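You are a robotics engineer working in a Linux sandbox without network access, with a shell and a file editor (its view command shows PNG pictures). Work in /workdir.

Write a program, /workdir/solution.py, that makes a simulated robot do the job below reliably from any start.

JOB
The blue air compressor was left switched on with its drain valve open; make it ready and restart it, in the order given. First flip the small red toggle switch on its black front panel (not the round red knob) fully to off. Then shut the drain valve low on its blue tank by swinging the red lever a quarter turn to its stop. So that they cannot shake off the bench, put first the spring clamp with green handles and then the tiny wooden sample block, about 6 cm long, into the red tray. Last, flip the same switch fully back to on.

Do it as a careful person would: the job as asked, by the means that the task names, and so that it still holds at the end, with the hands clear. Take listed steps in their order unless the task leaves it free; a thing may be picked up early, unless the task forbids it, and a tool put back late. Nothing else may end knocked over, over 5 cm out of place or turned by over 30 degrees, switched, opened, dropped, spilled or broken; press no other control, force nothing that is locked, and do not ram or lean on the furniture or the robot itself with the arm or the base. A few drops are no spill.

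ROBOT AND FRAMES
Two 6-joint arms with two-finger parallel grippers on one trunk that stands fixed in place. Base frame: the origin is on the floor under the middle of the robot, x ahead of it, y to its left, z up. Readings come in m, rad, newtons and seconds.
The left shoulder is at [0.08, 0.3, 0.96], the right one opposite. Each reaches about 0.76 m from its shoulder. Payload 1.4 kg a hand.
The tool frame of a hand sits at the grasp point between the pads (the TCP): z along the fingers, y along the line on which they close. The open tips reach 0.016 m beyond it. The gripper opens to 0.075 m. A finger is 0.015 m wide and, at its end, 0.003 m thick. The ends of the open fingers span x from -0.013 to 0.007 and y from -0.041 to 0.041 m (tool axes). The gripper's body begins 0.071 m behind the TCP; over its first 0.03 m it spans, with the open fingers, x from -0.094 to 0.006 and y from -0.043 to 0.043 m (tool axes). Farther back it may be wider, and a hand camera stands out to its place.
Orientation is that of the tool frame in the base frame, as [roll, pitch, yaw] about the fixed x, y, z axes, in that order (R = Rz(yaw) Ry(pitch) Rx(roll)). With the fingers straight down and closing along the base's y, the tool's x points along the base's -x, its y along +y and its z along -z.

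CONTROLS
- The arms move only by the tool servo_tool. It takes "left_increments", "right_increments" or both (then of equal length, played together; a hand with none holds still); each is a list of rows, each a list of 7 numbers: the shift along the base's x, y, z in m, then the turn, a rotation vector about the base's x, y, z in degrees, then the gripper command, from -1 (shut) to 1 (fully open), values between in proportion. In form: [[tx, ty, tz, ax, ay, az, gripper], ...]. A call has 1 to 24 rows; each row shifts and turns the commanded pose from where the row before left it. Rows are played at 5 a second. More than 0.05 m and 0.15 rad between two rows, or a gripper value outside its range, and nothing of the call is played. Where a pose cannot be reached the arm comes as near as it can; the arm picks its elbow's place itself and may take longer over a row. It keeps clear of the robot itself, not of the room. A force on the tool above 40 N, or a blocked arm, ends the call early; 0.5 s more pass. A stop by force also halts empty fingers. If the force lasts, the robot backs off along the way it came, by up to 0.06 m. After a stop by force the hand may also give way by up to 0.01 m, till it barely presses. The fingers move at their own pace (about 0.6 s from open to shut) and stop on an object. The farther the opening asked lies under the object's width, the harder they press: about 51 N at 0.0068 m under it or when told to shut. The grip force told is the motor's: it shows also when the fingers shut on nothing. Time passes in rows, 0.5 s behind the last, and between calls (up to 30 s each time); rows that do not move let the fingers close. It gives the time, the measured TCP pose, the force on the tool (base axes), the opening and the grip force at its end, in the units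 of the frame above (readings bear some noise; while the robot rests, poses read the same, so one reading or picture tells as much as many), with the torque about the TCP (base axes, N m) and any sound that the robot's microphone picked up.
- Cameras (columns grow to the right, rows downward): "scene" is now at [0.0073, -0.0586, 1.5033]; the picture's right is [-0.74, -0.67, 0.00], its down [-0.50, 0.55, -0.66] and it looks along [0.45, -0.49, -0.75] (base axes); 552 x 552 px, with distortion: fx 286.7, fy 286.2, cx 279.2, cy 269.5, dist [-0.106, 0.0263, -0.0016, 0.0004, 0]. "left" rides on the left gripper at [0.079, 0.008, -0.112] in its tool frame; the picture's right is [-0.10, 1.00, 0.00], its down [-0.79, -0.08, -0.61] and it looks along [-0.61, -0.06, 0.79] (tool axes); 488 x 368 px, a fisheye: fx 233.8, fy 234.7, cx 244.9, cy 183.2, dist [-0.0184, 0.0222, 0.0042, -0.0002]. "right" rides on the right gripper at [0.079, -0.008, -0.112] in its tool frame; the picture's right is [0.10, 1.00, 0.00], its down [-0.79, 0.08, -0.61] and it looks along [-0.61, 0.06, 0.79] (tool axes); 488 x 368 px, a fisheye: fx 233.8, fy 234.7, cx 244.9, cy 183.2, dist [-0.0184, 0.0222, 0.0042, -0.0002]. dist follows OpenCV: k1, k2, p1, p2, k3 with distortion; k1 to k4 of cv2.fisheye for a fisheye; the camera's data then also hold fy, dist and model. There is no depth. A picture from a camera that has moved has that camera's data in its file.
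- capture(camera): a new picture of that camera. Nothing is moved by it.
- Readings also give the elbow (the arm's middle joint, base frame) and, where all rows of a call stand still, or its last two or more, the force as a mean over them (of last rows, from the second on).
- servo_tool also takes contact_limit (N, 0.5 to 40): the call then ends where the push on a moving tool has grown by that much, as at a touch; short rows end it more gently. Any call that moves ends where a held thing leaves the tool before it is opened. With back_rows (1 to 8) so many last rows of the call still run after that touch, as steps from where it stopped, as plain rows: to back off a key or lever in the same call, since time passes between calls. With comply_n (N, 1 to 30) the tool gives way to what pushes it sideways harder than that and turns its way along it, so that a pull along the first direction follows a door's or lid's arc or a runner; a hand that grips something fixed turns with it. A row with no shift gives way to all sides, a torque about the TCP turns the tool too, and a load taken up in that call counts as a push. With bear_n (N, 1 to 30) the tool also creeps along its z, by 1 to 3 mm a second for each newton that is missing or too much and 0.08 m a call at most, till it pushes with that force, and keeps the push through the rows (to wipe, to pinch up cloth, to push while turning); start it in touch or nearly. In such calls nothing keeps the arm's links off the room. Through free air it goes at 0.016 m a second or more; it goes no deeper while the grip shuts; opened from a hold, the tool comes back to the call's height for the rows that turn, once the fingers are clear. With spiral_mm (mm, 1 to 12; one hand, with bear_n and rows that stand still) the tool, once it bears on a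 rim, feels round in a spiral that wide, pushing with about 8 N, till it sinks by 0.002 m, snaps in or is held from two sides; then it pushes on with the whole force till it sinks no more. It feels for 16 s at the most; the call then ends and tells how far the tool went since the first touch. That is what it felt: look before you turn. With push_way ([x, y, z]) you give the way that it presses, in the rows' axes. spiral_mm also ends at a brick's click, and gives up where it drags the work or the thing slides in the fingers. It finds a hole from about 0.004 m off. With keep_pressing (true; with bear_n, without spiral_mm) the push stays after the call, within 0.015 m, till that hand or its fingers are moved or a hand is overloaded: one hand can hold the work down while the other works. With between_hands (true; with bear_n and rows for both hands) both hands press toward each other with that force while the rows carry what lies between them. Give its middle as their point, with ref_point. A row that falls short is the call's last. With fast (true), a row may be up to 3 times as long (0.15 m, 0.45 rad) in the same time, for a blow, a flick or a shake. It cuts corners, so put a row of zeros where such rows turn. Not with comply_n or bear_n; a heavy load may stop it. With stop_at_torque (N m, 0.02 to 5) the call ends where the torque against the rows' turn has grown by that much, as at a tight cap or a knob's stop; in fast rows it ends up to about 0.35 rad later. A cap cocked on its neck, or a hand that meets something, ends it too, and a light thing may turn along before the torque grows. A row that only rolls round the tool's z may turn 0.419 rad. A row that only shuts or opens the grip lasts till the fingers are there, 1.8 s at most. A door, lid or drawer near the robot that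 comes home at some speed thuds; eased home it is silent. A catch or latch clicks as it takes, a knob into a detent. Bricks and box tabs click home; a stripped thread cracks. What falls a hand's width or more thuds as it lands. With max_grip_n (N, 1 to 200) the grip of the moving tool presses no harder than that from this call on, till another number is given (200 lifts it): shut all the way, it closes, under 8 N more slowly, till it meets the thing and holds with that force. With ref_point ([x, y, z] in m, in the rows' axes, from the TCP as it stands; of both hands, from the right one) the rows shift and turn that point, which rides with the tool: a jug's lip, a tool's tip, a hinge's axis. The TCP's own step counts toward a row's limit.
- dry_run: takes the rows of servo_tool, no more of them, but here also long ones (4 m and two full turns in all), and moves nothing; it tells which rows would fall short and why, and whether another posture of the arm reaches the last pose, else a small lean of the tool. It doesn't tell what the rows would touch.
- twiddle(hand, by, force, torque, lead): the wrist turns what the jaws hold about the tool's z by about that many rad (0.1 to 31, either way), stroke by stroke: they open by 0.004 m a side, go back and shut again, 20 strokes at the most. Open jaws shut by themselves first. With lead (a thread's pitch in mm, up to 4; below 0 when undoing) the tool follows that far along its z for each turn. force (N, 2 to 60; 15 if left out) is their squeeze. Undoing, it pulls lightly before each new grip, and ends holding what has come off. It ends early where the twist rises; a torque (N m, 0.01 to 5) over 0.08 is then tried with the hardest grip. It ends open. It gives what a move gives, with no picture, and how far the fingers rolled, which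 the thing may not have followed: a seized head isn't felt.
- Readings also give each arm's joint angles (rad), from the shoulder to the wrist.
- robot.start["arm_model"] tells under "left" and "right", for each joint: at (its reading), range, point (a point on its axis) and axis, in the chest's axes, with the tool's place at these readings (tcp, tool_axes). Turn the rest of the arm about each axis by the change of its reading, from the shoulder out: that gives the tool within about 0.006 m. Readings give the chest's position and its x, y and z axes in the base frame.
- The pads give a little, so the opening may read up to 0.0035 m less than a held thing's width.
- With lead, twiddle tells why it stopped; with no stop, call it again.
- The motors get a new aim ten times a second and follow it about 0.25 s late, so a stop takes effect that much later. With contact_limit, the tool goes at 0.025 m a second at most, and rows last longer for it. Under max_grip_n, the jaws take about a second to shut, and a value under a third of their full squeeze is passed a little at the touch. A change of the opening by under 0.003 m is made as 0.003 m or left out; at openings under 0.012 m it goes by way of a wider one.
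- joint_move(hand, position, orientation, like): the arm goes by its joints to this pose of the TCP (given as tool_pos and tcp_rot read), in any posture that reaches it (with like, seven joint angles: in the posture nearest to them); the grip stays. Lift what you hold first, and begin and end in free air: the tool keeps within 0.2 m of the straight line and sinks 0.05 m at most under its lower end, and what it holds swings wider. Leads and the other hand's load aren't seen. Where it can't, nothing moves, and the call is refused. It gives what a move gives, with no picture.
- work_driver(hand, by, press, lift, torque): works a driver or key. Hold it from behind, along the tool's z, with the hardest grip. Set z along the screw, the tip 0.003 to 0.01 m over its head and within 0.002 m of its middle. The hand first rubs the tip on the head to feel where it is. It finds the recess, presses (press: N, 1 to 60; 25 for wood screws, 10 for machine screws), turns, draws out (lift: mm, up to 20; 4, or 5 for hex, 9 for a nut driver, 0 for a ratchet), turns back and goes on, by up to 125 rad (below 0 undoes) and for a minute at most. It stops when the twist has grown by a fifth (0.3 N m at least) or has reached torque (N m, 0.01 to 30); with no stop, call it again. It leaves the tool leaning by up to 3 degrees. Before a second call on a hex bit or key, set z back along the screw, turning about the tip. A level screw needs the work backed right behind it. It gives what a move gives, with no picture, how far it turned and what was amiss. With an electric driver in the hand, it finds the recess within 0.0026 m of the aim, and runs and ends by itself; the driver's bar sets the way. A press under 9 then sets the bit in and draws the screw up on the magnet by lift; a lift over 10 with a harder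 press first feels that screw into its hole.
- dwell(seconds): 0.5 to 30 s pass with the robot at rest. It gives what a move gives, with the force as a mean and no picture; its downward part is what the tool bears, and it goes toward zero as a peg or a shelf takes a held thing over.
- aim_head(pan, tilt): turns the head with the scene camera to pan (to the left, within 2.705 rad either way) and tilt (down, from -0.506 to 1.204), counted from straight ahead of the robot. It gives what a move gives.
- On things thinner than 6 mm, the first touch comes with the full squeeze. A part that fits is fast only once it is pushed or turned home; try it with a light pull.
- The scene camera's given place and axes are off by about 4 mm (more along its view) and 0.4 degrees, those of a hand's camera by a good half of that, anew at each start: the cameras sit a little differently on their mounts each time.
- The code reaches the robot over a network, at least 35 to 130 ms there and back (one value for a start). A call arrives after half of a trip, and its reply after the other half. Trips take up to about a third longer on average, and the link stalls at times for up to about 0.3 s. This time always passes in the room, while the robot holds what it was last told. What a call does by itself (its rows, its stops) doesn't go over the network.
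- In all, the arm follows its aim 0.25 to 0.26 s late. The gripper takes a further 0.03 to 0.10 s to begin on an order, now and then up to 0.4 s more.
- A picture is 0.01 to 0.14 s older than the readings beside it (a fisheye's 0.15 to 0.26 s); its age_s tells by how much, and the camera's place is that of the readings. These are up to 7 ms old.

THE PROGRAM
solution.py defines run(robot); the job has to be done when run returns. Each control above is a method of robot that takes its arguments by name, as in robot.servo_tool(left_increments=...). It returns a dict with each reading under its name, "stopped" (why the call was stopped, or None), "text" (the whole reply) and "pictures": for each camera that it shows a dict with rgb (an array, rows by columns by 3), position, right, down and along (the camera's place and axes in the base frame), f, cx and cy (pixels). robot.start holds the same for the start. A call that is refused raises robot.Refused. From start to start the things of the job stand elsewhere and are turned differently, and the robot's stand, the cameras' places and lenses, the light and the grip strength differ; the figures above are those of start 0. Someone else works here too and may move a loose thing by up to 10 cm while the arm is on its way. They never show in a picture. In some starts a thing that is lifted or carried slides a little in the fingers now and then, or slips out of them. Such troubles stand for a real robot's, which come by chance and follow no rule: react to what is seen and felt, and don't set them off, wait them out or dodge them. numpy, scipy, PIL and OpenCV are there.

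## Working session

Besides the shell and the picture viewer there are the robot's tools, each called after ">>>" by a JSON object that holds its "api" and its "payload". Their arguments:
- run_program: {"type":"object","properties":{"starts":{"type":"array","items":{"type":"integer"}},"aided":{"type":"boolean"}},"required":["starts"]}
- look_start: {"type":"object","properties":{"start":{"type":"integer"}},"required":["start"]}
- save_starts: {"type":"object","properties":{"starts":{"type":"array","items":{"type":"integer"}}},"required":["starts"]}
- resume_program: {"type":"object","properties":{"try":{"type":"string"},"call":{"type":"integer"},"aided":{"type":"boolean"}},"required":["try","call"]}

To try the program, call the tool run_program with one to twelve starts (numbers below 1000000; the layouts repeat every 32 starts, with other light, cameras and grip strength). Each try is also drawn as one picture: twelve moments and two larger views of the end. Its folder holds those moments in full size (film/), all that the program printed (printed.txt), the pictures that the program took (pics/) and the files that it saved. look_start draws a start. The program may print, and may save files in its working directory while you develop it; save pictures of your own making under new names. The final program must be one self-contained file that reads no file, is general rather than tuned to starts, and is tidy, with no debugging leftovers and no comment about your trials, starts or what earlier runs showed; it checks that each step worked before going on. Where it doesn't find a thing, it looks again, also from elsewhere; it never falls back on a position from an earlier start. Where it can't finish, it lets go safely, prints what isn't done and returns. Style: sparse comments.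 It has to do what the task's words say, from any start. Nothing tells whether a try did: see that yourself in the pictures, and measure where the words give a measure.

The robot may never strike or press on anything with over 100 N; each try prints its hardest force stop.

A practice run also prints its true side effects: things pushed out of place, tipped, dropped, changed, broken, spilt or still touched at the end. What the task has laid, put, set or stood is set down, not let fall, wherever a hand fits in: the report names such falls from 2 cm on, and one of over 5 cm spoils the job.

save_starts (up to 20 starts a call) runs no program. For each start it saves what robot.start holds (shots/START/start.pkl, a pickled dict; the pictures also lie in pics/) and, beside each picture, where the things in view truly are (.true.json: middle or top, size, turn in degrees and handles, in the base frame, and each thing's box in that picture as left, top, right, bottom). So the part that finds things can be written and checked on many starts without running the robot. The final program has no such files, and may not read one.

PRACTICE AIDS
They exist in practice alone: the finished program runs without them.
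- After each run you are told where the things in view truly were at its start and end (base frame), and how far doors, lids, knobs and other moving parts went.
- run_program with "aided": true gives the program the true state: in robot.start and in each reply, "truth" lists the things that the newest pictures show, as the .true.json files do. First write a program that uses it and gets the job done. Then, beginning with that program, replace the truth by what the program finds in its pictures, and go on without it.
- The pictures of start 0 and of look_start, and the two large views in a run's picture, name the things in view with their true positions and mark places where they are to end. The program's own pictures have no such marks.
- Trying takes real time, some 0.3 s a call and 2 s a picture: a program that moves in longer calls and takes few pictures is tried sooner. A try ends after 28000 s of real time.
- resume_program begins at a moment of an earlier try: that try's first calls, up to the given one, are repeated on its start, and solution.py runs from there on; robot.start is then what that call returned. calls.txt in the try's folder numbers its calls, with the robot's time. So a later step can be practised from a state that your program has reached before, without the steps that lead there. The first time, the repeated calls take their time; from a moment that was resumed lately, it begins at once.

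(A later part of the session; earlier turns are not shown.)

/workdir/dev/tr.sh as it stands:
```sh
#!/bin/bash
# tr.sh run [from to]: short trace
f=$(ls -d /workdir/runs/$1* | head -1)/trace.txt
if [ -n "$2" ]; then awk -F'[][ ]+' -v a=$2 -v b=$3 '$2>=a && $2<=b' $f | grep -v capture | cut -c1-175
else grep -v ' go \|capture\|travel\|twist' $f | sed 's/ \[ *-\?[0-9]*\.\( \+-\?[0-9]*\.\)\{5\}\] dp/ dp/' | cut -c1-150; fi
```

>>> {"api": "run_program", "payload": {"starts": [4,7,5,25,30,12], "aided": true}}

```text
start 4: the program ran to its end; ended at 269 s after 174 calls; force stops 0; side effects: none; picture: runs/014_start4/film.png
truly, at the start (base frame, m): compressor switch middle [0.731, 0.08, 1.064], turned to 24.0 degrees (shut -24.0, open 24.0); tank drain valve middle [0.737, 0.11, 0.951], turned to 90.0 degrees (shut 0.0, open 90.0); spring clamp middle [0.484, 0.176, 0.89], turned -139.0 degrees; reject tray middle [0.558, -0.045, 0.91], turned 90.0 degrees; oak sample middle [0.402, -0.033, 0.889], turned -143.0 degrees; nailer safety nose middle [0.44, -0.192, 0.906], slid to -0.0 (shut 0.0, open 0.006); spring clamp handle middle [0.451, 0.2, 0.89], turned to -0.0 degrees (shut 0.0, open 38.0); nailer trigger middle [0.494, -0.315, 0.906], slid to -0.0 (shut 0.0, open 0.006); brad nailer middle [0.537, -0.295, 0.906], turned 90.0 degrees; newel block middle [0.53, 0.4, 0.924], turned -10.0 degrees; nailer magazine middle [0.56, -0.201, 0.904], slid to 0.0 (shut 0.0, open 0.11); pulls drawer middle [0.564, -0.123, 0.761], slid to 0.0 (shut 0.0, open 0.328); nailer magazine catch middle [0.625, -0.186, 0.906], turned to -0.0 degrees (shut 0.0, open 14.0); hinges drawer middle [0.564, 0.493, 0.761], slid to 0.0 (shut 0.0, open 0.328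); niche back middle [0.43, -0.65, 0.886], turned -93.0 degrees
truly, at the end (base frame, m): compressor switch middle [0.731, 0.08, 1.064], turned to 23.9 degrees (shut -24.0, open 24.0); tank drain valve middle [0.738, 0.09, 0.931], turned to -0.0 degrees (shut 0.0, open 90.0); spring clamp middle [0.57, -0.038, 0.894], turned -90.0 degrees; reject tray middle [0.558, -0.045, 0.91], turned 90.0 degrees; oak sample middle [0.604, -0.095, 0.893], turned -88.0 degrees; vise jaw middle [0.32, 0.7, 0.955], slid to 0.0493 (shut 0.0, open 0.1); vise screw middle [0.251, 0.668, 0.888], turned to 3547.5 degrees (shut 0.0, open 7200.0); brad nailer middle [0.537, -0.295, 0.906], turned 90.0 degrees; nailer trigger middle [0.494, -0.315, 0.906], slid to -0.0 (shut 0.0, open 0.006); niche back middle [0.43, -0.65, 0.886], turned -93.0 degrees; newel block middle [0.53, 0.4, 0.924], turned -10.0 degrees; nailer safety nose middle [0.44, -0.192, 0.906], slid to -0.0 (shut 0.0, open 0.006); staple gun lever middle [0.631, -0.704, 1.004], turned to -0.0 degrees (shut 0.0, open 24.0); nailer magazine middle [0.56, -0.201, 0.904], slid to 0.0 (shut 0.0, open 0.11)
truly, parts that move: compressor switch turns from -24 (shut) to 24 (open) degrees: 24 at the start, -24 to 24 on the way, 23.9 at the end; tank drain valve turns from 0 (shut) to 90 (open) degrees: 90 at the start, -0 to 90 on the way, -0 at the end; nailer safety nose slides from 0 (shut) to 6 (open) mm: -0 at the start, -0 to -0 on the way, -0 at the end; spring clamp handle turns from 0 (shut) to 38 (open) degrees: -0 at the start, -0 to -0 on the way, -0 at the end; nailer trigger slides from 0 (shut) to 6 (open) mm: -0 at the start, -0 to -0 on the way, -0 at the end; nailer magazine slides from 0 (shut) to 110 (open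) mm: 0 at the start, 0 to 0 on the way, 0 at the end; pulls drawer slides from 0 (shut) to 328 (open) mm: 0 at the start, 0 to 0 on the way, 0 at the end; nailer magazine catch turns from 0 (shut) to 14 (open) degrees: -0 at the start, -0 to -0 on the way, -0 at the end
Done: switch off
Done: drain valve shut
Done: clamp into the tray
Done: block into the tray
Done: switch on

start 7: the program ran to its end; ended at 310 s after 181 calls; force stops 0; side effects: none; picture: runs/014_start7/film.png
truly, at the start (base frame, m): compressor switch middle [0.637, 0.609, 1.064], turned to 24.0 degrees (shut -24.0, open 24.0); tank drain valve middle [0.621, 0.634, 0.951], turned to 90.0 degrees (shut 0.0, open 90.0); spring clamp middle [0.385, 0.482, 0.89], turned 44.0 degrees; reject tray middle [0.603, 0.398, 0.91], turned 135.0 degrees; oak sample middle [0.468, 0.252, 0.889], turned 141.0 degrees; spring clamp handle middle [0.419, 0.459, 0.89], turned to -0.0 degrees (shut 0.0, open 38.0); nailer safety nose middle [0.624, 0.211, 0.906], slid to -0.0 (shut 0.0, open 0.006); pulls drawer middle [0.662, 0.347, 0.761], slid to 0.0 (shut 0.0, open 0.328); newel block middle [0.269, 0.693, 0.924], turned 35.0 degrees; nailer magazine middle [0.714, 0.289, 0.904], slid to 0.0 (shut 0.0, open 0.11)
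truly, at the end (base frame, m): compressor switch middle [0.637, 0.609, 1.052], turned to -24.0 degrees (shut -24.0, open 24.0); tank drain valve middle [0.634, 0.621, 0.931], turned to -0.0 degrees (shut 0.0, open 90.0); spring clamp middle [0.579, 0.38, 0.894], turned 136.0 degrees; reject tray middle [0.603, 0.398, 0.91], turned 135.0 degrees; oak sample middle [0.468, 0.252, 0.889], turned 141.0 degrees; vise jaw middle [-0.092, 0.757, 0.955], slid to 0.0493 (shut 0.0, open 0.1); newel block middle [0.269, 0.693, 0.924], turned 35.0 degrees; vise screw middle [-0.118, 0.685, 0.888], turned to 3547.5 degrees (shut 0.0, open 7200.0)
truly, parts that move: compressor switch turns from -24 (shut) to 24 (open) degrees: 24 at the start, -24 to 24 on the way, -24 at the end; tank drain valve turns from 0 (shut) to 90 (open) degrees: 90 at the start, -0 to 90 on the way, -0 at the end; spring clamp handle turns from 0 (shut) to 38 (open) degrees: -0 at the start, -0 to -0 on the way, -0 at the end; nailer safety nose slides from 0 (shut) to 6 (open) mm: -0 at the start, -0 to -0 on the way, -0 at the end; pulls drawer slides from 0 (shut) to 328 (open) mm: 0 at the start, 0 to 0 on the way, 0 at the end; nailer magazine slides from 0 (shut) to 110 (open) mm: 0 at the start, 0 to 0 on the way, 0 at the end; air regulator knob turns from -90 (shut) to 90 (open) degrees: 45 at the start, 45 to 45 on the way, 45 at the end; vise jaw slides from 0 (shut) to 100 (open) mm: 49.3 at the start, 49.3 to 49.3 on the way, 49.3 at the end
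Done: switch off
Done: drain valve shut
Done: clamp into the tray
Trouble: the block is out of reach
Trouble: the block is out of reach
Trouble: the block is out of reach
Trouble: the block is out of reach
Not done: block into the tray, switch on

start 5: the program ran to its end; ended at 336 s after 221 calls; force stops 0; side effects: none; picture: runs/014_start5/film.png
truly, at the start (base frame, m): compressor switch middle [0.731, 0.13, 1.064], turned to 24.0 degrees (shut -24.0, open 24.0); tank drain valve middle [0.737, 0.16, 0.951], turned to 90.0 degrees (shut 0.0, open 90.0); spring clamp middle [0.371, 0.266, 0.89], turned -64.0 degrees; reject tray middle [0.558, 0.005, 0.91], turned 90.0 degrees; oak sample middle [0.576, 0.171, 0.889], turned 133.0 degrees; spring clamp handle middle [0.339, 0.241, 0.89], turned to -0.0 degrees (shut 0.0, open 38.0); nailer trigger middle [0.494, -0.265, 0.906], slid to -0.0 (shut 0.0, open 0.006); brad nailer middle [0.537, -0.245, 0.906], turned 90.0 degrees; nailer safety nose middle [0.44, -0.142, 0.906], slid to -0.0 (shut 0.0, open 0.006); newel block middle [0.53, 0.45, 0.924], turned -10.0 degrees; nailer magazine middle [0.56, -0.151, 0.904], slid to 0.0 (shut 0.0, open 0.11); niche back middle [0.43, -0.6, 0.886], turned -93.0 degrees; hinges drawer middle [0.564, 0.543, 0.761], slid to 0.0 (shut 0.0, open 0.328); nailer magazine catch middle [0.625, -0.136, 0.906], turned to -0.0 degrees (shut 0.0, open 14.0); pulls drawer middle [0.564, -0.073, 0.761], slid to 0.0 (shut 0.0, open 0.328)
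truly, at the end (base frame, m): compressor switch middle [0.731, 0.13, 1.064], turned to 24.0 degrees (shut -24.0, open 24.0); tank drain valve middle [0.738, 0.14, 0.931], turned to -0.0 degrees (shut 0.0, open 90.0); spring clamp middle [0.516, -0.014, 0.894], turned 90.0 degrees; reject tray middle [0.558, 0.005, 0.91], turned 90.0 degrees; oak sample middle [0.59, 0.063, 0.893], turned 104.0 degrees; vise jaw middle [0.32, 0.75, 0.955], slid to 0.0493 (shut 0.0, open 0.1); vise screw middle [0.251, 0.718, 0.888], turned to 3547.5 degrees (shut 0.0, open 7200.0); brad nailer middle [0.537, -0.245, 0.906], turned 90.0 degrees; nailer trigger middle [0.494, -0.265, 0.906], slid to -0.0 (shut 0.0, open 0.006); niche back middle [0.43, -0.6, 0.886], turned -93.0 degrees; staple gun lever middle [0.631, -0.654, 1.004], turned to -0.0 degrees (shut 0.0, open 24.0); newel block middle [0.53, 0.45, 0.924], turned -10.0 degrees; nailer safety nose middle [0.44, -0.142, 0.906], slid to -0.0 (shut 0.0, open 0.006); nailer magazine middle [0.56, -0.151, 0.904], slid to 0.0 (shut 0.0, open 0.11); staple gun middle [0.63, -0.658, 0.927], turned -100.0 degrees
truly, parts that move: compressor switch turns from -24 (shut) to 24 (open) degrees: 24 at the start, -24 to 24 on the way, 24 at the end; tank drain valve turns from 0 (shut) to 90 (open) degrees: 90 at the start, -0 to 90 on the way, -0 at the end; spring clamp handle turns from 0 (shut) to 38 (open) degrees: -0 at the start, -0 to -0 on the way, -0 at the end; nailer trigger slides from 0 (shut) to 6 (open) mm: -0 at the start, -0 to -0 on the way, -0 at the end; nailer safety nose slides from 0 (shut) to 6 (open) mm: -0 at the start, -0 to -0 on the way, -0 at the end; nailer magazine slides from 0 (shut) to 110 (open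) mm: 0 at the start, 0 to 0 on the way, 0 at the end; hinges drawer slides from 0 (shut) to 328 (open) mm: 0 at the start, 0 to 0 on the way, 0 at the end; nailer magazine catch turns from 0 (shut) to 14 (open) degrees: -0 at the start, -0 to -0 on the way, -0 at the end
Done: switch off
Done: drain valve shut
Done: clamp into the tray
Done: block into the tray
Done: switch on

start 25: the program ran to its end; ended at 502 s after 338 calls; force stops 2, the hardest at 40 N; side effects: none; picture: runs/014_start25/film.png
truly, at the start (base frame, m): compressor switch middle [0.731, 0.03, 1.064], turned to 24.0 degrees (shut -24.0, open 24.0); tank drain valve middle [0.737, 0.06, 0.951], turned to 90.0 degrees (shut 0.0, open 90.0); spring clamp middle [0.499, 0.142, 0.89], turned -26.0 degrees; reject tray middle [0.558, -0.095, 0.91], turned 90.0 degrees; oak sample middle [0.356, 0.04, 0.889], turned 118.0 degrees; nailer safety nose middle [0.44, -0.242, 0.906], slid to -0.0 (shut 0.0, open 0.006); brad nailer middle [0.537, -0.345, 0.906], turned 90.0 degrees; newel block middle [0.53, 0.35, 0.924], turned -10.0 degrees; nailer magazine middle [0.56, -0.251, 0.904], slid to 0.0 (shut 0.0, open 0.11); spring clamp handle middle [0.489, 0.103, 0.89], turned to -0.0 degrees (shut 0.0, open 38.0); pulls drawer middle [0.564, -0.173, 0.761], slid to 0.0 (shut 0.0, open 0.328); hinges drawer middle [0.564, 0.443, 0.761], slid to 0.0 (shut 0.0, open 0.328); nailer magazine catch middle [0.625, -0.236, 0.906], turned to -0.0 degrees (shut 0.0, open 14.0); niche back middle [0.43, -0.7, 0.886], turned -93.0 degrees
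truly, at the end (base frame, m): compressor switch middle [0.734, 0.027, 1.064], turned to 24.0 degrees (shut -24.0, open 24.0); tank drain valve middle [0.74, 0.037, 0.931], turned to -0.0 degrees (shut 0.0, open 90.0); spring clamp middle [0.562, -0.097, 0.894], turned -90.0 degrees; reject tray middle [0.558, -0.095, 0.91], turned 90.0 degrees; oak sample middle [0.599, -0.137, 0.893], turned 90.0 degrees; vise jaw middle [0.32, 0.65, 0.955], slid to 0.0493 (shut 0.0, open 0.1); vise screw middle [0.251, 0.618, 0.888], turned to 3547.5 degrees (shut 0.0, open 7200.0); nailer trigger middle [0.494, -0.365, 0.906], slid to -0.0 (shut 0.0, open 0.006); brad nailer middle [0.537, -0.345, 0.906], turned 90.0 degrees; nailer safety nose middle [0.44, -0.242, 0.906], slid to -0.0 (shut 0.0, open 0.006); newel block middle [0.53, 0.35, 0.924], turned -10.0 degrees; niche back middle [0.43, -0.7, 0.886], turned -93.0 degrees; nailer magazine middle [0.56, -0.251, 0.904], slid to 0.0 (shut 0.0, open 0.11); staple gun lever middle [0.631, -0.754, 1.004], turned to -0.0 degrees (shut 0.0, open 24.0); nailer magazine catch middle [0.625, -0.236, 0.906], turned to -0.0 degrees (shut 0.0, open 14.0)
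truly, parts that move: compressor switch turns from -24 (shut) to 24 (open) degrees: 24 at the start, -24 to 24 on the way, 24 at the end; tank drain valve turns from 0 (shut) to 90 (open) degrees: 90 at the start, -0 to 90 on the way, -0 at the end; nailer safety nose slides from 0 (shut) to 6 (open) mm: -0 at the start, -0 to -0 on the way, -0 at the end; nailer magazine slides from 0 (shut) to 110 (open) mm: 0 at the start, 0 to 0 on the way, 0 at the end; spring clamp handle turns from 0 (shut) to 38 (open) degrees: -0 at the start, -0 to -0 on the way, -0 at the end; pulls drawer slides from 0 (shut) to 328 (open) mm: 0 at the start, 0 to 0 on the way, 0 at the end; hinges drawer slides from 0 (shut) to 328 (open) mm: 0 at the start, 0 to 0 on the way, 0 at the end; nailer magazine catch turns from 0 (shut) to 14 (open) degrees: -0 at the start, -0 to -0 on the way, -0 at the end
Done: switch off
Done: drain valve shut
Trying again: the right arm was stopped on its way
Trying again: the right arm was stopped on its way
Done: clamp into the tray
Done: block into the tray
Done: switch on

start 30: the program ran to its end; ended at 459 s after 333 calls; force stops 4, the hardest at 40 N; side effects: none; picture: runs/014_start30/film.png
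truly, at the start (base frame, m): compressor switch middle [0.731, -0.02, 1.064], turned to 24.0 degrees (shut -24.0, open 24.0); tank drain valve middle [0.737, 0.01, 0.951], turned to 90.0 degrees (shut 0.0, open 90.0); spring clamp middle [0.557, 0.177, 0.89], turned -26.0 degrees; reject tray middle [0.545, -0.132, 0.91], turned 98.0 degrees; oak sample middle [0.405, -0.158, 0.889], turned 73.0 degrees; nailer safety nose middle [0.44, -0.292, 0.906], slid to -0.0 (shut 0.0, open 0.006); brad nailer middle [0.537, -0.395, 0.906], turned 90.0 degrees; newel block middle [0.53, 0.3, 0.924], turned -10.0 degrees; nailer magazine middle [0.56, -0.301, 0.904], slid to 0.0 (shut 0.0, open 0.11); vise screw middle [0.251, 0.568, 0.888], turned to 3547.5 degrees (shut 0.0, open 7200.0); spring clamp handle middle [0.547, 0.138, 0.89], turned to -0.0 degrees (shut 0.0, open 38.0); pulls drawer middle [0.564, -0.223, 0.761], slid to 0.0 (shut 0.0, open 0.328); hinges drawer middle [0.564, 0.393, 0.761], slid to 0.0 (shut 0.0, open 0.328); vise jaw middle [0.32, 0.6, 0.955], slid to 0.0493 (shut 0.0, open 0.1); nailer magazine catch middle [0.625, -0.286, 0.906], turned to -0.0 degrees (shut 0.0, open 14.0)
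truly, at the end (base frame, m): compressor switch middle [0.732, -0.02, 1.064], turned to 23.9 degrees (shut -24.0, open 24.0); tank drain valve middle [0.738, -0.01, 0.931], turned to -0.0 degrees (shut 0.0, open 90.0); spring clamp middle [0.547, -0.13, 0.894], turned -97.0 degrees; reject tray middle [0.545, -0.132, 0.91], turned 98.0 degrees; oak sample middle [0.596, -0.169, 0.893], turned 95.0 degrees; vise jaw middle [0.32, 0.6, 0.955], slid to 0.0493 (shut 0.0, open 0.1); nailer trigger middle [0.494, -0.415, 0.906], slid to -0.0 (shut 0.0, open 0.006); vise screw middle [0.251, 0.568, 0.888], turned to 3547.5 degrees (shut 0.0, open 7200.0); brad nailer middle [0.537, -0.395, 0.906], turned 90.0 degrees; nailer safety nose middle [0.44, -0.292, 0.906], slid to -0.0 (shut 0.0, open 0.006); nailer magazine middle [0.56, -0.301, 0.904], slid to 0.0 (shut 0.0, open 0.11); niche back middle [0.43, -0.75, 0.886], turned -93.0 degrees; newel block middle [0.53, 0.3, 0.924], turned -10.0 degrees; nailer magazine catch middle [0.625, -0.286, 0.906], turned to -0.0 degrees (shut 0.0, open 14.0); staple gun lever middle [0.631, -0.804, 1.004], turned to -0.0 degrees (shut 0.0, open 24.0)
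truly, parts that move: compressor switch turns from -24 (shut) to 24 (open) degrees: 24 at the start, -24 to 24 on the way, 23.9 at the end; tank drain valve turns from 0 (shut) to 90 (open) degrees: 90 at the start, -0 to 90 on the way, -0 at the end; nailer safety nose slides from 0 (shut) to 6 (open) mm: -0 at the start, -0 to -0 on the way, -0 at the end; nailer magazine slides from 0 (shut) to 110 (open) mm: 0 at the start, 0 to 0 on the way, 0 at the end; vise screw turns from 0 (shut) to 7200 (open) degrees: 3547.5 at the start, 3547.5 to 3547.5 on the way, 3547.5 at the end; spring clamp handle turns from 0 (shut) to 38 (open) degrees: -0 at the start, -0 to -0 on the way, -0 at the end; pulls drawer slides from 0 (shut) to 328 (open) mm: 0 at the start, 0 to 0 on the way, 0 at the end; hinges drawer slides from 0 (shut) to 328 (open) mm: 0 at the start, 0 to 0 on the way, 0 at the end
Done: switch off
Trouble: the valve did not get to its stop
Done: drain valve shut
Done: clamp into the tray
Done: block into the tray
Done: switch on

start 12: the program ran to its end; ended at 289 s after 188 calls; force stops 0; side effects: none; picture: runs/014_start12/film.png
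truly, at the start (base frame, m): compressor switch middle [0.637, 0.609, 1.064], turned to 24.0 degrees (shut -24.0, open 24.0); tank drain valve middle [0.621, 0.634, 0.951], turned to 90.0 degrees (shut 0.0, open 90.0); spring clamp middle [0.301, 0.554, 0.89], turned -138.0 degrees; reject tray middle [0.603, 0.398, 0.91], turned 135.0 degrees; nailer safety nose middle [0.624, 0.211, 0.906], slid to -0.0 (shut 0.0, open 0.006); pulls drawer middle [0.662, 0.347, 0.761], slid to 0.0 (shut 0.0, open 0.328); newel block middle [0.269, 0.693, 0.924], turned 35.0 degrees; nailer magazine middle [0.714, 0.289, 0.904], slid to 0.0 (shut 0.0, open 0.11)
truly, at the end (base frame, m): compressor switch middle [0.637, 0.609, 1.064], turned to 24.0 degrees (shut -24.0, open 24.0); tank drain valve middle [0.634, 0.621, 0.931], turned to -0.0 degrees (shut 0.0, open 90.0); spring clamp middle [0.598, 0.366, 0.894], turned 149.0 degrees; reject tray middle [0.603, 0.398, 0.91], turned 135.0 degrees; oak sample middle [0.524, 0.436, 0.899], turned -120.0 degrees; vise jaw middle [-0.092, 0.757, 0.955], slid to 0.0493 (shut 0.0, open 0.1); vise screw middle [-0.118, 0.685, 0.888], turned to 3547.5 degrees (shut 0.0, open 7200.0); newel block middle [0.269, 0.693, 0.924], turned 35.0 degrees
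truly, parts that move: compressor switch turns from -24 (shut) to 24 (open) degrees: 24 at the start, -24 to 24 on the way, 24 at the end; tank drain valve turns from 0 (shut) to 90 (open) degrees: 90 at the start, -0 to 90 on the way, -0 at the end; nailer safety nose slides from 0 (shut) to 6 (open) mm: -0 at the start, -0 to -0 on the way, -0 at the end; pulls drawer slides from 0 (shut) to 328 (open) mm: 0 at the start, 0 to 0 on the way, 0 at the end; nailer magazine slides from 0 (shut) to 110 (open) mm: 0 at the start, 0 to 0 on the way, 0 at the end; air regulator knob turns from -90 (shut) to 90 (open) degrees: 45 at the start, 45 to 45 on the way, 45 at the end; safety valve ring slides from 0 (shut) to 8 (open) mm: -0 at the start, -0 to -0 on the way, -0 at the end; vise jaw slides from 0 (shut) to 100 (open) mm: 49.3 at the start, 49.3 to 49.3 on the way, 49.3 at the end
Done: switch off
Done: drain valve shut
Done: clamp into the tray
Done: block into the tray
Done: switch on
```

```bash
cd /workdir; dev/tr.sh 014_start7 | cut -c1-140| head -70; echo; dev/tr.sh 014_start12 | tail -32
```

```text
[  9  19.6] spot tray [0.76 0.   0.   0.  ] off -4 4 -1
[  9  19.6] spot timber [0. 0. 0. 0.] 
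[  9  19.6] spot timber [0. 0. 0. 0.] 
[  9  19.6] spot clamp [0.67 0.   0.   0.  ] off -1 -0 0
[  9  19.6] spot block [0.58 0.   0.   0.  ] off 303 66 58
[  9  19.6] stroke switch left from 24: cost 0.59 ypr [  0.   2. -90.] sw 0 lead 22 turn 17 open 0.037 gaps [ 2. 32. 64.]
[ 12  40.3] panel left dp [  5.  -1. -13.] angles [27.6 88.2] true 23.9 90.0 [1.  1.  0.9 1.  0.  0.  0.3] [0.8 1. ]
[ 16  43.7] panel left dp [  7.  -2. -14.] angles [25.1 88.7] true 23.9 90.0 [1.  1.  0.9 1.  0.  0.  0.3] [1. 1.]
[ 20  48.6] pinched 0.0068 force [-3.6 -1.   0.4]
[ 25  53.1]    ! servo_tool {'heard': 'click'} None
[ 27  55.3] pressed [ 1. 24. 14. 74.  5. 13.] [3.3 1.2 1. ]
[ 32  60.1] panel left dp [  6.   1. -13.] angles [-30.8  89.3] true -24.0 90.0 [1.  1.  0.8 1.  0.  0.  0.3] [1. 1.]
[ 32  60.1] stroke valve left from 89: cost 3.88 ypr [ -15.   12. -106.] sw 0 lead 76 turn 52 open 0.071 gaps [ 2. 16. 19.]
[ 35  65.0] panel left dp [  5.  -2. -12.] angles [-28.5  89.2] true -24.0 90.0 [0.7 1.  0.9 0.8 1.  0.  0.5] [1. 1.]
[ 38  67.3] panel left dp [  5.  -1. -11.] angles [-27.6  89.4] true -24.0 90.0 [0.7 1.  0.9 0.8 0.9 0.  0.4] [1. 1.]
[ 47  77.7] pinched 0.0527 force [-3.7 -4.4  1.9]
[ 62  93.1] panel left dp [  6.  -2. -11.] angles [-23.9  42.8] true -24.0 43.0 [0.7 1.  1.  0.8 1.  0.  0.5] [1. 1.]
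[ 62  93.1] stroke valve left from 43: cost 2.40 ypr [ -15.   12. -100.] sw 0 lead 36 turn 34 open 0.072 gaps [ 3. 13. 21.]
[ 65  96.9] panel left dp [  4.   0. -10.] angles [-25.7  43.7] true -24.0 43.0 [0.8 1.  0.9 0.9 0.9 0.  0.4] [1. 1.]
[ 69 100.3] panel left dp [  3.  -0. -11.] angles [-29.   42.8] true -24.0 43.0 [0.9 1.  1.  0.5 0.9 0.  0.4] [1. 1.]
[ 74 106.5] pinched 0.0153 force [-1.5 -0.5  1.8]
[ 84 116.2] panel left dp [  4.  -3. -11.] angles [-27.4   0.7] true -24.0 -0.0 [0.8 1.  0.9 0.9 1.  0.  0.4] [1.  0.9]
[ 89 126.4] spot tray [0.75 0.   0.   0.  ] off -4 4 -2
[ 89 126.4] spot timber [0. 0. 0. 0.] 
[ 89 126.4] spot clamp [0.65 0.   0.   0.  ] off -1 -0 0
[ 89 126.4] carry clamp left cost 5.77 pick 0.49 lay inf (best 2.79) lean -16 width 0.041  RELAY
[ 92 138.8] look clamp left 1.02 marks 6 dp [-4. -1. -3.] change [-2.  5. -0.] off -3 5 -0
[ 92 138.8] spot timber [0. 0. 0. 0.] 
[ 98 146.4] look clamp left 0.88 marks 6 dp [-2.  4. -4.] change [ 71.  43. -32.] off -1 7 -2
[ 98 146.4] spot timber [0. 0. 0. 0.] 
[ 98 146.4] carry clamp left cost 7.32 pick 1.90 lay 5.48 (best 2.79) lean -40 width 0.041  RELAY
[101 156.8] look clamp left 0.78 marks 6 dp [ 3.  1. -9.] change [-3. -2. -1.] off -4 5 -2
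[101 156.8] spot timber [0. 0. 0. 0.] 
[104 162.6] look clamp left 0.70 marks 6 dp [ 2.  1. -7.] change [-2. -1.  0.] off -6 4 -2
[104 162.6] spot timber [0. 0. 0. 0.] 
[111 172.5] gripped clamp 0.0405 [ 1. -1.  2.] [ 1.2  0.4 -0.4]
[112 174.3] lifted clamp 0.0405
[117 183.9] down 0.0405 [2. 1. 7.] [-4.5 -3.1  6.2]
[122 189.3] look clamp left 0.97 marks 6 dp [ 0.  1. -4.] change [-2.  3.  2.] off -4 9 -1
[122 189.3] spot timber [0. 0. 0. 0.] 
[122 189.3] carry clamp left cost 3.59 pick 0.80 lay 2.79 (best 2.79) lean -40 width 0.041  
[126 203.7] look clamp left 1.08 marks 6 dp [-4.  3. -0.] change [-1. -3.  0.] off -5 6 -0
[126 203.7] spot timber [0. 0. 0. 0.] 
[129 208.5] look clamp left 1.13 marks 6 dp [-4.  3. -1.] change [-0.  1.  0.] off -5 7 -0
[129 208.5] spot timber [0.96 0.   0.   0.  ] off -5 29 1
[134 215.5] gripped clamp 0.0411 [-0.  0.  1.] [ 1.6 -1.3  0.9]
[135 217.5] lifted clamp 0.0411
[135 217.5] berth [-0.016  0.     0.   ] 4.21
[139 227.5] look tray left 1.06 marks 0 dp [-4.  0. -4.] change [-2.  1.  1.] off -6 5 -1
[139 227.5] berth [-0.016  0.     0.   ] 4.22
[145 237.5] down 0.0411 [ 0.  0. -3.] [-7.6 -1.5 -0.5]
[150 243.5] look clamp left 1.08 marks 0 dp [-5. -1. -1.] change [2. 0. 1.] off -2 -1 -1
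[154 251.2] spot tray [0.75 0.   0.   0.  ] off -4 4 -1
[154 251.2] spot block [0.57 0.   0.   0.  ] off 304 66 58
[160 261.7] spot tray [0.76 0.75 0.   0.  ] off -4 4 -2
[160 261.7] spot clamp [0. 0. 0. 0.] 
[160 261.7] spot block [0.63 0.   0.   0.  ] off 303 65 56
[163 271.3] spot tray [0.78 0.74 0.   0.  ] off -4 4 -2
[163 271.3] spot block [0.57 0.   0.   0.  ] off 302 66 55
[169 281.6] spot tray [0.82 0.74 0.   0.  ] off -3 3 -1
[169 281.6] spot clamp [0. 0. 0. 0.] 
[169 281.6] spot block [0.58 0.   0.   0.  ] off 302 65 56
[172 290.7] spot tray [0.79 0.75 0.   0.  ] off -3 4 -2
[172 290.7] spot block [0.58 0.   0.   0.  ] off 303 64 57
[178 301.1] spot tray [0.76 0.75 0.   0.  ] off -4 4 -2
[178 301.1] spot clamp [0. 0. 0. 0.] 
[178 301.1] spot block [0.59 0.   0.   0.  ] off 302 64 57
[181 310.2] spot tray [0.76 0.75 0.   0.  ] off -4 4 -2
[181 310.2] spot block [0.66 0.   0.   0.  ] off 303 64 60

[115 180.0] carry block left cost 3.62 pick 0.38 lay 3.25 (best 2.57) lean -24 width 0.029  
[118 191.2] look block left 1.10 marks 6 dp [ 8. -5. -3.] change [1. 1. 1.] off 11 -5 -2
[118 191.2] spot timber [0. 0. 0. 0.] 
[121 195.1] look block left 1.10 marks 6 dp [ 7. -6. -1.] change [-1.  1.  1.] off 11 -4 -1
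[121 195.1] spot timber [0. 0. 0. 0.] 
[127 202.9] gripped block 0.0289 [-0. -1.  2.] [0.8 0.6 0.4]
[128 204.9] lifted block 0.0289
[128 204.9] berth [-0.078  0.031  4.974] 3.25
[131 207.6] look tray left 1.13 marks 0 dp [ 7. -5. -3.] change [ 0.  0. -0.] off 12 -3 -0
[131 207.6] spot timber [0. 0. 0. 0.] 
[131 207.6] berth [-0.078  0.032  4.974] 3.25
[136 215.6] NOT DOWN [ 6.  1. 17.] [-8.9 -2.7  2.9]
[137 217.3] berth [-0.078  0.032  4.974] 3.25
[140 221.0] look tray left 1.14 marks 0 dp [ 7. -5. -2.] change [-0. -0. -0.] off 11 -3 -1
[140 221.0] spot timber [0. 0. 0. 0.] 
[140 221.0] berth [-0.07   0.04   4.974] 6.15
[146 230.6] BLOCKED
[147 231.4] NOT DOWN [ 4.  2. 19.] [-9.3 -1.6 -3.5]
[148 232.8] berth [-0.077  0.032  4.974] 3.25
[151 236.1] look tray left 1.14 marks 0 dp [ 7. -5. -3.] change [-0. -0. -0.] off 11 -4 -1
[151 236.1] spot timber [0. 0. 0. 0.] 
[151 236.1] berth [-0.077  0.032  4.974] 10.72
[157 245.5] down 0.0289 [ 5.  1. 16.] [-9.9 -1.7  3.8]
[162 250.7] look block left 1.15 marks 6 dp [ 7. -5. -3.] change [-2.  5. -1.] off 11 -5 -2
[162 250.7] spot timber [0. 0. 0. 0.] 
[162 250.7] stroke switch left from -24: cost 0.59 ypr [ -0.  -2. -90.] sw 0 lead 22 turn 17 open 0.037 gaps [  2.  62. 113.]
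[165 259.9] panel left dp [10. -6. -5.] angles [-24.   -1.6] true -24.0 -0.0 [1.  1.  1.  1.  0.  0.  0.7] [1. 1.]
[169 263.5] panel left dp [ 9. -6. -6.] angles [-25.3  -0.8] true -24.0 -0.0 [1.  1.  1.  1.  0.  0.  0.5] [1. 1.]
[175 270.9] pinched 0.0068 force [-2.7 -2.5  0.6]
[181 276.9]    ! servo_tool {'heard': 'click'} None
[182 278.1] pressed [ -1. -26. -14. -56.   2.  -9.] [-2.1 -1.  -4. ]
[187 283.0] panel left dp [ 8. -4. -5.] angles [25.9  0.7] true 24.0 -0.0 [1.  1.  0.9 1.  0.  0.  0.5] [1. 1.]
```

```bash
cd /workdir && dev/tr.sh 014_start25 | tail -75; echo; dev/tr.sh 014_start30 | head -80
```

```text
[111 138.0] BLOCKED
[113 139.9] stroke valve left from 41: cost 2.19 ypr [ -20.   12. -106.] sw 0 lead 29 turn 52 open 0.072 gaps [ 1. 13. 12.]
[116 143.0] panel left dp [  9.  17. -16.] angles [-24.1  40.7] true -24.0 42.1 [0.8 1.  0.9 0.9 1.  0.  0.6] [1. 1.]
[119 145.2] panel left dp [  9.  19. -15.] angles [-26.2  40.4] true -24.0 42.1 [0.9 1.  0.9 1.  0.9 0.  0.5] [1. 1.]
[125 151.7] BLOCKED
[127 153.8] stroke valve left from 40: cost 2.16 ypr [ -20.   12. -100.] sw 0 lead 35 turn 46 open 0.072 gaps [ 2. 12. 21.]
[130 156.8] panel left dp [  7.  16. -16.] angles [-23.6  41.2] true -24.0 42.1 [0.8 1.  0.8 0.9 1.  0.  0.6] [1. 1.]
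[137 163.0] panel left dp [  6.  16. -16.] angles [-28.1  40.3] true -24.0 42.1 [0.9 1.  1.  0.8 0.9 0.  0.5] [1. 1.]
[144 171.9] pinched 0.0183 force [-9.3  2.6  0.1]
[155 182.6] panel left dp [  6.  14. -17.] angles [-27.1  -1.6] true -24.0 -0.0 [0.8 1.  0.9 1.  0.9 0.  0.5] [1. 1.]
[160 192.0] spot tray [1. 0. 0. 0.] off 6 6 -0
[160 192.0] spot clamp [0.9 0.  0.  0. ] off 3 8 -1
[160 192.0] carry clamp left cost 5.23 pick 0.28 lay inf (best 2.63) lean -16 width 0.041  RELAY
[163 205.1] look clamp left 0.99 marks 6 dp [-5.  9. -6.] change [-3. -3.  1.] off -0 5 1
[166 208.5] look clamp left 0.89 marks 6 dp [-2. 12. -7.] change [-6.  1.  0.] off -6 7 1
[173 216.6] gripped clamp 0.041 [-1. -0.  0.] [ 0.8 -0.4  0.6]
[174 218.9] lifted clamp 0.041
[179 227.9] down 0.0406 [ 3. -0.  5.] [-0.9  0.4  4.8]
[184 233.0] look clamp left 1.05 marks 6 dp [-7. 17. -3.] change [ 0.  2. -1.] off -2 7 1
[184 233.0] carry clamp right cost 3.15 pick 0.51 lay 2.64 (best 2.63) lean -32 width 0.041  
[190 250.7] look clamp right 1.14 marks 5 dp [-4. -5. -6.] change [-4. -0.  0.] off -6 7 2
[193 254.2] look clamp right 1.07 marks 5 dp [-7. -6. -6.] change [-3. -2.  0.] off -9 5 2
[199 261.6] gripped clamp 0.041 [ 1. -2.  1.] [-5.1 -4.8  0.1]
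[200 263.6] lifted clamp 0.041
[200 263.6] berth [-0.022  0.     3.142] 3.19
[203 270.5] look tray NOT SEEN 0.50
[206 273.6] spot tray [0.84 0.84 0.   0.  ] off 7 6 0
[206 273.6] berth [-0.022  0.011  3.142] 3.34
[209 279.4] look tray NOT SEEN 0.49
[212 282.0] spot tray [0.79 0.   0.   0.  ] off 7 6 0
[212 282.0] berth [-0.022  0.011  3.142] 2.66
[215 287.8] look tray NOT SEEN 0.49
[218 290.4] spot tray [0.81 0.   0.   0.  ] off 7 6 1
[218 290.4] berth [-0.022  0.011  3.142] 2.69
[219 295.4] BLOCKED
[228 312.7] spot tray [1. 0. 0. 0.] off 6 6 0
[228 312.7] spot clamp [0.89 0.   0.   0.  ] off 5 9 0
[228 312.7] carry clamp right cost 3.38 pick 0.51 lay 2.87 (best 2.64) lean -32 width 0.041  
[232 327.6] look clamp right 1.14 marks 5 dp [-3. -3. -8.] change [-9. -1.  1.] off -4 7 2
[235 330.5] look clamp right 1.08 marks 5 dp [-6. -4. -6.] change [-4. -1.  0.] off -8 6 2
[239 335.6] gripped clamp 0.0413 [-1. -1.  1.] [ 3.4  4.2 -0.3]
[240 337.8] lifted clamp 0.0413
[240 337.8] berth [-0.022  0.011  3.142] 3.14
[241 343.4] BLOCKED
[250 360.1] spot tray [1. 0. 0. 0.] off 6 6 -0
[250 360.1] spot clamp [0.87 0.   0.   0.  ] off 5 9 0
[250 360.1] carry clamp right cost 3.49 pick 0.52 lay 2.97 (best 2.70) lean -32 width 0.041  
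[253 374.3] look clamp right 1.14 marks 5 dp [-3. -3. -7.] change [-10.  -0.   1.] off -4 9 2
[257 378.4] look clamp right 1.07 marks 5 dp [-7. -4. -6.] change [-4. -2.  0.] off -8 7 2
[262 384.3] gripped clamp 0.041 [ 1.  0. -1.] [-2.3 -2.3 -0.3]
[263 386.3] lifted clamp 0.041
[263 386.3] berth [-0.011 -0.011  2.88 ] 3.08
[266 393.1] look tray right 1.15 marks 0 dp [-2.  2. -7.] change [-4. -2.  1.] off 2 4 1
[266 393.1] berth [-0.022 -0.011  3.142] 3.41
[274 405.8] down 0.041 [ 0.  0. -2.] [5.1 1.  2.2]
[279 410.7] look clamp right 1.08 marks 6 dp [-3.  4. -7.] change [ 2. -1. -0.] off 0 7 1
[283 418.4] spot tray [1. 0. 0. 0.] off 6 6 -0
[283 418.4] spot block [0.93 0.93 0.53 0.52] off 4 5 1
[283 418.4] carry block right cost 2.37 pick 0.94 lay 1.43 (best 1.43) lean -32 width 0.059  
[286 429.8] look block right 1.07 marks 6 dp [-0. -2. -2.] change [-2.  1.  1.] off 2 6 2
[291 434.6] look block right 0.99 marks 6 dp [ 0. -4. -3.] change [ 1. -0.  0.] off 2 6 2
[296 440.4] gripped block 0.0593 [0. 1. 0.] [-2.2 -2.4  1.3]
[297 442.4] lifted block 0.0593
[297 442.4] berth [ 0.044 -0.044  0.   ] 1.43
[300 446.6] look tray right 1.13 marks 5 dp [ 2.  0. -5.] change [-5. -4.  2.] off 1 2 2
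[300 446.6] berth [ 0.046 -0.042  0.   ] 1.45
[306 454.6] down 0.0593 [ 0. -0.  3.] [-1.2  0.4  0.5]
[311 459.7] look block right 0.65 marks 6 dp [ 2.  1. -6.] change [-62.  12.  -0.] off -56 14 2
[311 459.7] stroke switch left from -24: cost 0.59 ypr [  0.  -2. -90.] sw 0 lead 22 turn 17 open 0.037 gaps [  2.  62. 112.]
[316 474.9] panel left dp [ 13.  12. -15.] angles [-23.3  -1.5] true -24.0 -0.0 [0.9 1.  0.9 1.  0.  0.  0.4] [1. 1.]
[321 479.1] panel left dp [ 11.  12. -17.] angles [-23.4  -2.2] true -24.0 -0.0 [1.  1.  1.  1.  0.  0.  0.4] [1. 1.]
[324 482.9] pinched 0.0066 force [-11.8   4.5   0.7]
[329 487.5]    ! servo_tool {'heard': 'click'} None
[331 489.6] pressed [ -1. -24. -17. -48.  -3. -13.] [ 8.6 -4.8  0.1]
[336 494.4] panel left dp [ 12.  13. -16.] angles [26.3 -1.2] true 24.0 -0.0 [1.  1.  1.  1.  0.  0.  0.4] [1. 1.]

[ 10  18.8] spot tray [0.94 0.   0.   0.  ] off 2 2 -0
[ 10  18.8] spot timber [0.85 0.84 0.   0.  ] off 3 1 1
[ 10  18.8] spot clamp [0.95 0.95 0.   0.  ] off -1 2 -1
[ 10  18.8] spot block [1.   1.   1.   0.55] off 3 1 -0
[ 10  18.8] stroke switch left from 24: cost 0.59 ypr [  0.   2. -90.] sw 0 lead 22 turn 17 open 0.037 gaps [ 2. 33. 62.]
[ 14  39.0] panel left dp [-3. -0.  8.] angles [27.9 90.5] true 23.9 90.0 [1.  1.  1.  1.  0.6 0.  0.5] [1. 1.]
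[ 17  41.5] panel left dp [-4. -3.  8.] angles [29.6 90.3] true 23.9 90.0 [0.9 1.  0.9 1.  0.  0.  0.4] [1. 1.]
[ 20  45.3] pinched 0.007 force [-3.9  1.2  0.1]
[ 25  50.6]    ! servo_tool {'heard': 'click'} None
[ 27  53.0] pressed [ 0. 31. 15. 85. -3. 12.] [ 1.3 -1.   3.6]
[ 32  57.8] panel left dp [-3. -1.  7.] angles [-21.4  90.1] true -24.0 90.0 [1.  1.  0.9 1.  0.  0.  0.4] [1. 1.]
[ 32  57.8] stroke valve left from 90: cost 5.87 ypr [ -15.   12. -106.] sw 1 lead 77 turn 34 open 0.071 gaps [ 2.  9. 19.]
[ 35  62.6] panel left dp [-3. -3.  7.] angles [-27.   88.3] true -24.0 90.0 [0.7 1.  1.  0.9 1.  0.  0.7] [1. 1.]
[ 38  65.0] panel left dp [-1. -2.  7.] angles [-26.4  89.3] true -24.0 90.0 [0.7 1.  0.9 0.9 0.9 0.  0.5] [1. 1.]
[ 41  69.1] pinched 0.0524 force [-10.2   2.6   0.7]
[ 53  81.2] panel left dp [-2. -3.  6.] angles [-26.4  71. ] true -24.0 72.0 [0.7 1.  1.  0.9 1.  0.  0.7] [1. 1.]
[ 53  81.2] stroke valve left from 71: cost 4.72 ypr [ -30.    8. -100.] sw 0 lead 66 turn 17 open 0.071 gaps [ 3. 14. 20.]
[ 56  87.1] panel left dp [-2. -2.  6.] angles [-26.8  70.2] true -24.0 72.0 [0.8 1.  0.9 0.9 0.9 0.  0.6] [1. 1.]
[ 59  89.4] panel left dp [0. 1. 6.] angles [-28.6  71.4] true -24.0 72.0 [1.  1.  0.8 0.6 0.8 0.  0.5] [1. 1.]
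[ 62  93.8] pinched 0.0518 force [-10.8   5.    1.8]
[ 71 103.2] panel left dp [-2. -2.  6.] angles [-26.5  57.6] true -24.0 59.4 [0.8 1.  0.9 0.9 0.9 0.  0.6] [1. 1.]
[ 71 103.2] stroke valve left from 58: cost 4.04 ypr [ -20.   12. -100.] sw 0 lead 52 turn 11 open 0.071 gaps [ 2. 17. 24.]
[ 74 106.4] panel left dp [-0.  0.  7.] angles [-24.8  58.7] true -24.0 59.4 [0.7 1.  0.8 0.9 1.  0.  0.6] [1. 1.]
[ 78 109.8] panel left dp [-0. -1.  7.] angles [-27.5  57.3] true -24.0 59.4 [0.9 1.  0.9 0.7 0.9 0.  0.5] [1. 1.]
[ 86 118.4]    ! servo_tool {'stopped in row 2 (left hand)': 'the force on the tool passed its limit at 40 N (the readings are from after the stop); t
[ 86 118.4] STOPPED stopped in row 2 (left hand): the force on the tool passed its limit at 40 N (the readings are from after the stop); the commanded
[ 87 119.6] stroke valve left from 57: cost 4.04 ypr [ -20.   12. -100.] sw 0 lead 52 turn 11 open 0.071 gaps [ 2. 17. 24.]
[ 91 123.2] panel left dp [0. 0. 7.] angles [-24.2  58.2] true -24.0 59.4 [0.7 1.  0.9 0.9 1.  0.  0.6] [1. 1.]
[ 97 128.8] panel left dp [0. 0. 8.] angles [-27.4  57. ] true -24.0 59.4 [0.9 1.  0.9 0.6 0.9 0.  0.6] [1. 1.]
[101 133.6] BLOCKED
[103 135.6] stroke valve left from 57: cost 4.04 ypr [ -20.   12. -100.] sw 0 lead 51 turn 11 open 0.071 gaps [ 2. 16. 24.]
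[106 138.3] panel left dp [0. 0. 7.] angles [-24.6  58.7] true -24.0 59.4 [0.7 1.  0.9 0.9 1.  0.  0.6] [1. 1.]
[113 144.7] panel left dp [-0. -1.  7.] angles [-27.6  56.9] true -24.0 59.4 [0.9 1.  0.9 0.6 0.9 0.  0.6] [1. 1.]
[118 150.8]    ! servo_tool {'stopped in row 2 (left hand)': 'the force on the tool passed its limit at 40 N (the readings are from after the stop); t
[118 150.8] STOPPED stopped in row 2 (left hand): the force on the tool passed its limit at 40 N (the readings are from after the stop); the commanded
[119 152.0] stroke valve left from 57: cost 4.04 ypr [ -20.   12. -100.] sw 0 lead 51 turn 11 open 0.071 gaps [ 2. 16. 24.]
[123 155.5] panel left dp [1. 1. 7.] angles [-23.7  58.5] true -24.0 59.4 [0.7 1.  0.9 0.9 1.  0.  0.6] [1. 1.]
[126 157.9] panel left dp [1. 1. 8.] angles [-26.8  57.4] true -24.0 59.4 [1.  1.  0.9 0.6 0.9 0.  0.5] [1. 1.]
[130 162.7] BLOCKED
[132 164.7] stroke valve left from 57: cost 4.04 ypr [ -20.   12. -100.] sw 0 lead 52 turn 11 open 0.071 gaps [ 2. 17. 24.]
[135 167.4] panel left dp [1. 1. 7.] angles [-23.6  59. ] true -24.0 59.4 [0.7 1.  0.8 0.9 1.  0.  0.6] [1. 1.]
[138 169.8] panel left dp [1. 1. 7.] angles [-27.2  57.5] true -24.0 59.4 [0.9 1.  0.9 0.6 0.9 0.  0.5] [1. 1.]
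[143 176.0]    ! servo_tool {'stopped in row 2 (left hand)': 'the force on the tool passed its limit at 40 N (the readings are from after the stop); t
[143 176.0] STOPPED stopped in row 2 (left hand): the force on the tool passed its limit at 40 N (the readings are from after the stop); the commanded
[144 177.2] stroke valve left from 58: cost 4.03 ypr [ -20.   12. -100.] sw 0 lead 52 turn 11 open 0.071 gaps [ 2. 17. 24.]
[148 180.7] panel left dp [1. 0. 7.] angles [-26.2  57.8] true -24.0 59.4 [0.7 1.  0.9 0.9 1.  0.  0.6] [1. 1.]
[151 183.1] panel left dp [ 1. -0.  8.] angles [-27.2  57.7] true -24.0 59.4 [0.9 1.  0.9 0.6 0.9 0.  0.5] [1. 1.]
[155 188.2] BLOCKED
[157 190.2] stroke valve left from 58: cost 4.03 ypr [ -20.   12. -100.] sw 0 lead 52 turn 11 open 0.071 gaps [ 2. 17. 24.]
[160 192.9] panel left dp [ 0. -1.  7.] angles [-23.8  58.5] true -24.0 59.4 [0.7 1.  0.9 0.9 1.  0.  0.6] [1. 1.]
[165 197.3] panel left dp [ 1. -1.  7.] angles [-26.9  57.3] true -24.0 59.4 [1.  1.  0.9 0.6 0.9 0.  0.6] [1. 1.]
[169 202.4]    ! servo_tool {'stopped in row 2 (left hand)': 'the force on the tool passed its limit at 40 N (the readings are from after the stop); t
[169 202.4] STOPPED stopped in row 2 (left hand): the force on the tool passed its limit at 40 N (the readings are from after the stop); the commanded
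[179 217.4] spot tray [0.95 0.   0.   0.  ] off 2 2 -0
[179 217.4] spot clamp [0.96 0.94 0.   0.  ] off -1 3 -1
[179 217.4] spot block [1. 1. 0. 0.] off 3 1 -1
[179 217.4] stroke valve left from 57: cost 3.84 ypr [ -20.    8. -100.] sw 0 lead 51 turn 34 open 0.071 gaps [ 4.  6. 18.]
[183 234.3] panel left dp [-2.  1.  6.] angles [-27.   58.1] true -24.0 59.4 [0.8 1.  0.9 0.9 0.9 0.  0.5] [1. 1.]
[190 240.6] panel left dp [-2. -1.  5.] angles [-30.3  56.7] true -24.0 59.4 [0.9 1.  0.9 0.7 0.9 0.  0.4] [1. 1.]
[194 246.0] pinched 0.0178 force [-10.7   4.    0.7]
[205 257.0] panel left dp [-3. -2.  5.] angles [-26.2  -0.5] true -24.0 -0.0 [0.7 1.  0.9 0.9 1.  0.  0.4] [1.  0.9]
[210 266.6] spot tray [0.95 0.   0.   0.  ] off 2 2 -0
[210 266.6] spot clamp [0.96 0.94 0.   0.  ] off -1 2 -1
[210 266.6] carry clamp left cost 4.45 pick 0.38 lay inf (best 1.94) lean -24 width 0.041  RELAY
[213 279.4] look clamp left 1.03 marks 6 dp [-3.  4.  6.] change [ 5. -0. -0.] off 4 2 -1
[216 283.2] look clamp left 0.91 marks 6 dp [3. 1. 2.] change [-4.  1.  0.] off 1 3 -1
[224 292.5] gripped clamp 0.0409 [-0.  0.  1.] [ 5.1 -1.6  0.4]
[225 294.5] lifted clamp 0.0409
[230 303.9] down 0.0409 [ 0. -0. -0.] [-2.9  3.   0.8]
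[235 309.7] look clamp left 0.98 marks 6 dp [1. 5. 2.] change [1. 2. 0.] off 4 6 -0
[235 309.7] carry clamp right cost 2.27 pick 0.28 lay 1.99 (best 1.94) lean -16 width 0.041  
[239 325.1] look clamp right 1.12 marks 5 dp [3. 2. 2.] change [ 1. -2.  0.] off 5 4 0
[243 329.4] look clamp right 1.10 marks 0 dp [2. 2. 2.] change [ 1. -1.  0.] off 5 3 0
[253 340.4] gripped clamp 0.041 [-2.  1.  1.] [-3.6 -2.8  2.8]
[254 342.5] lifted clamp 0.0409
[254 342.5] berth [-0.011 -0.001  2.88 ] 2.04
[257 348.8] look tray right 1.10 marks 5 dp [4. 5. 2.] change [1. 0. 1.] off 3 3 0
[257 348.8] berth [-0.022 -0.003  2.88 ] 3.24
[265 361.0] down 0.0409 [ 0. -0. -2.] [-14.4  -3.   -2.6]
[270 366.2] look clamp right 1.08 marks 6 dp [5. 2. 2.] change [ 2. -4. -0.] off 4 4 0
```

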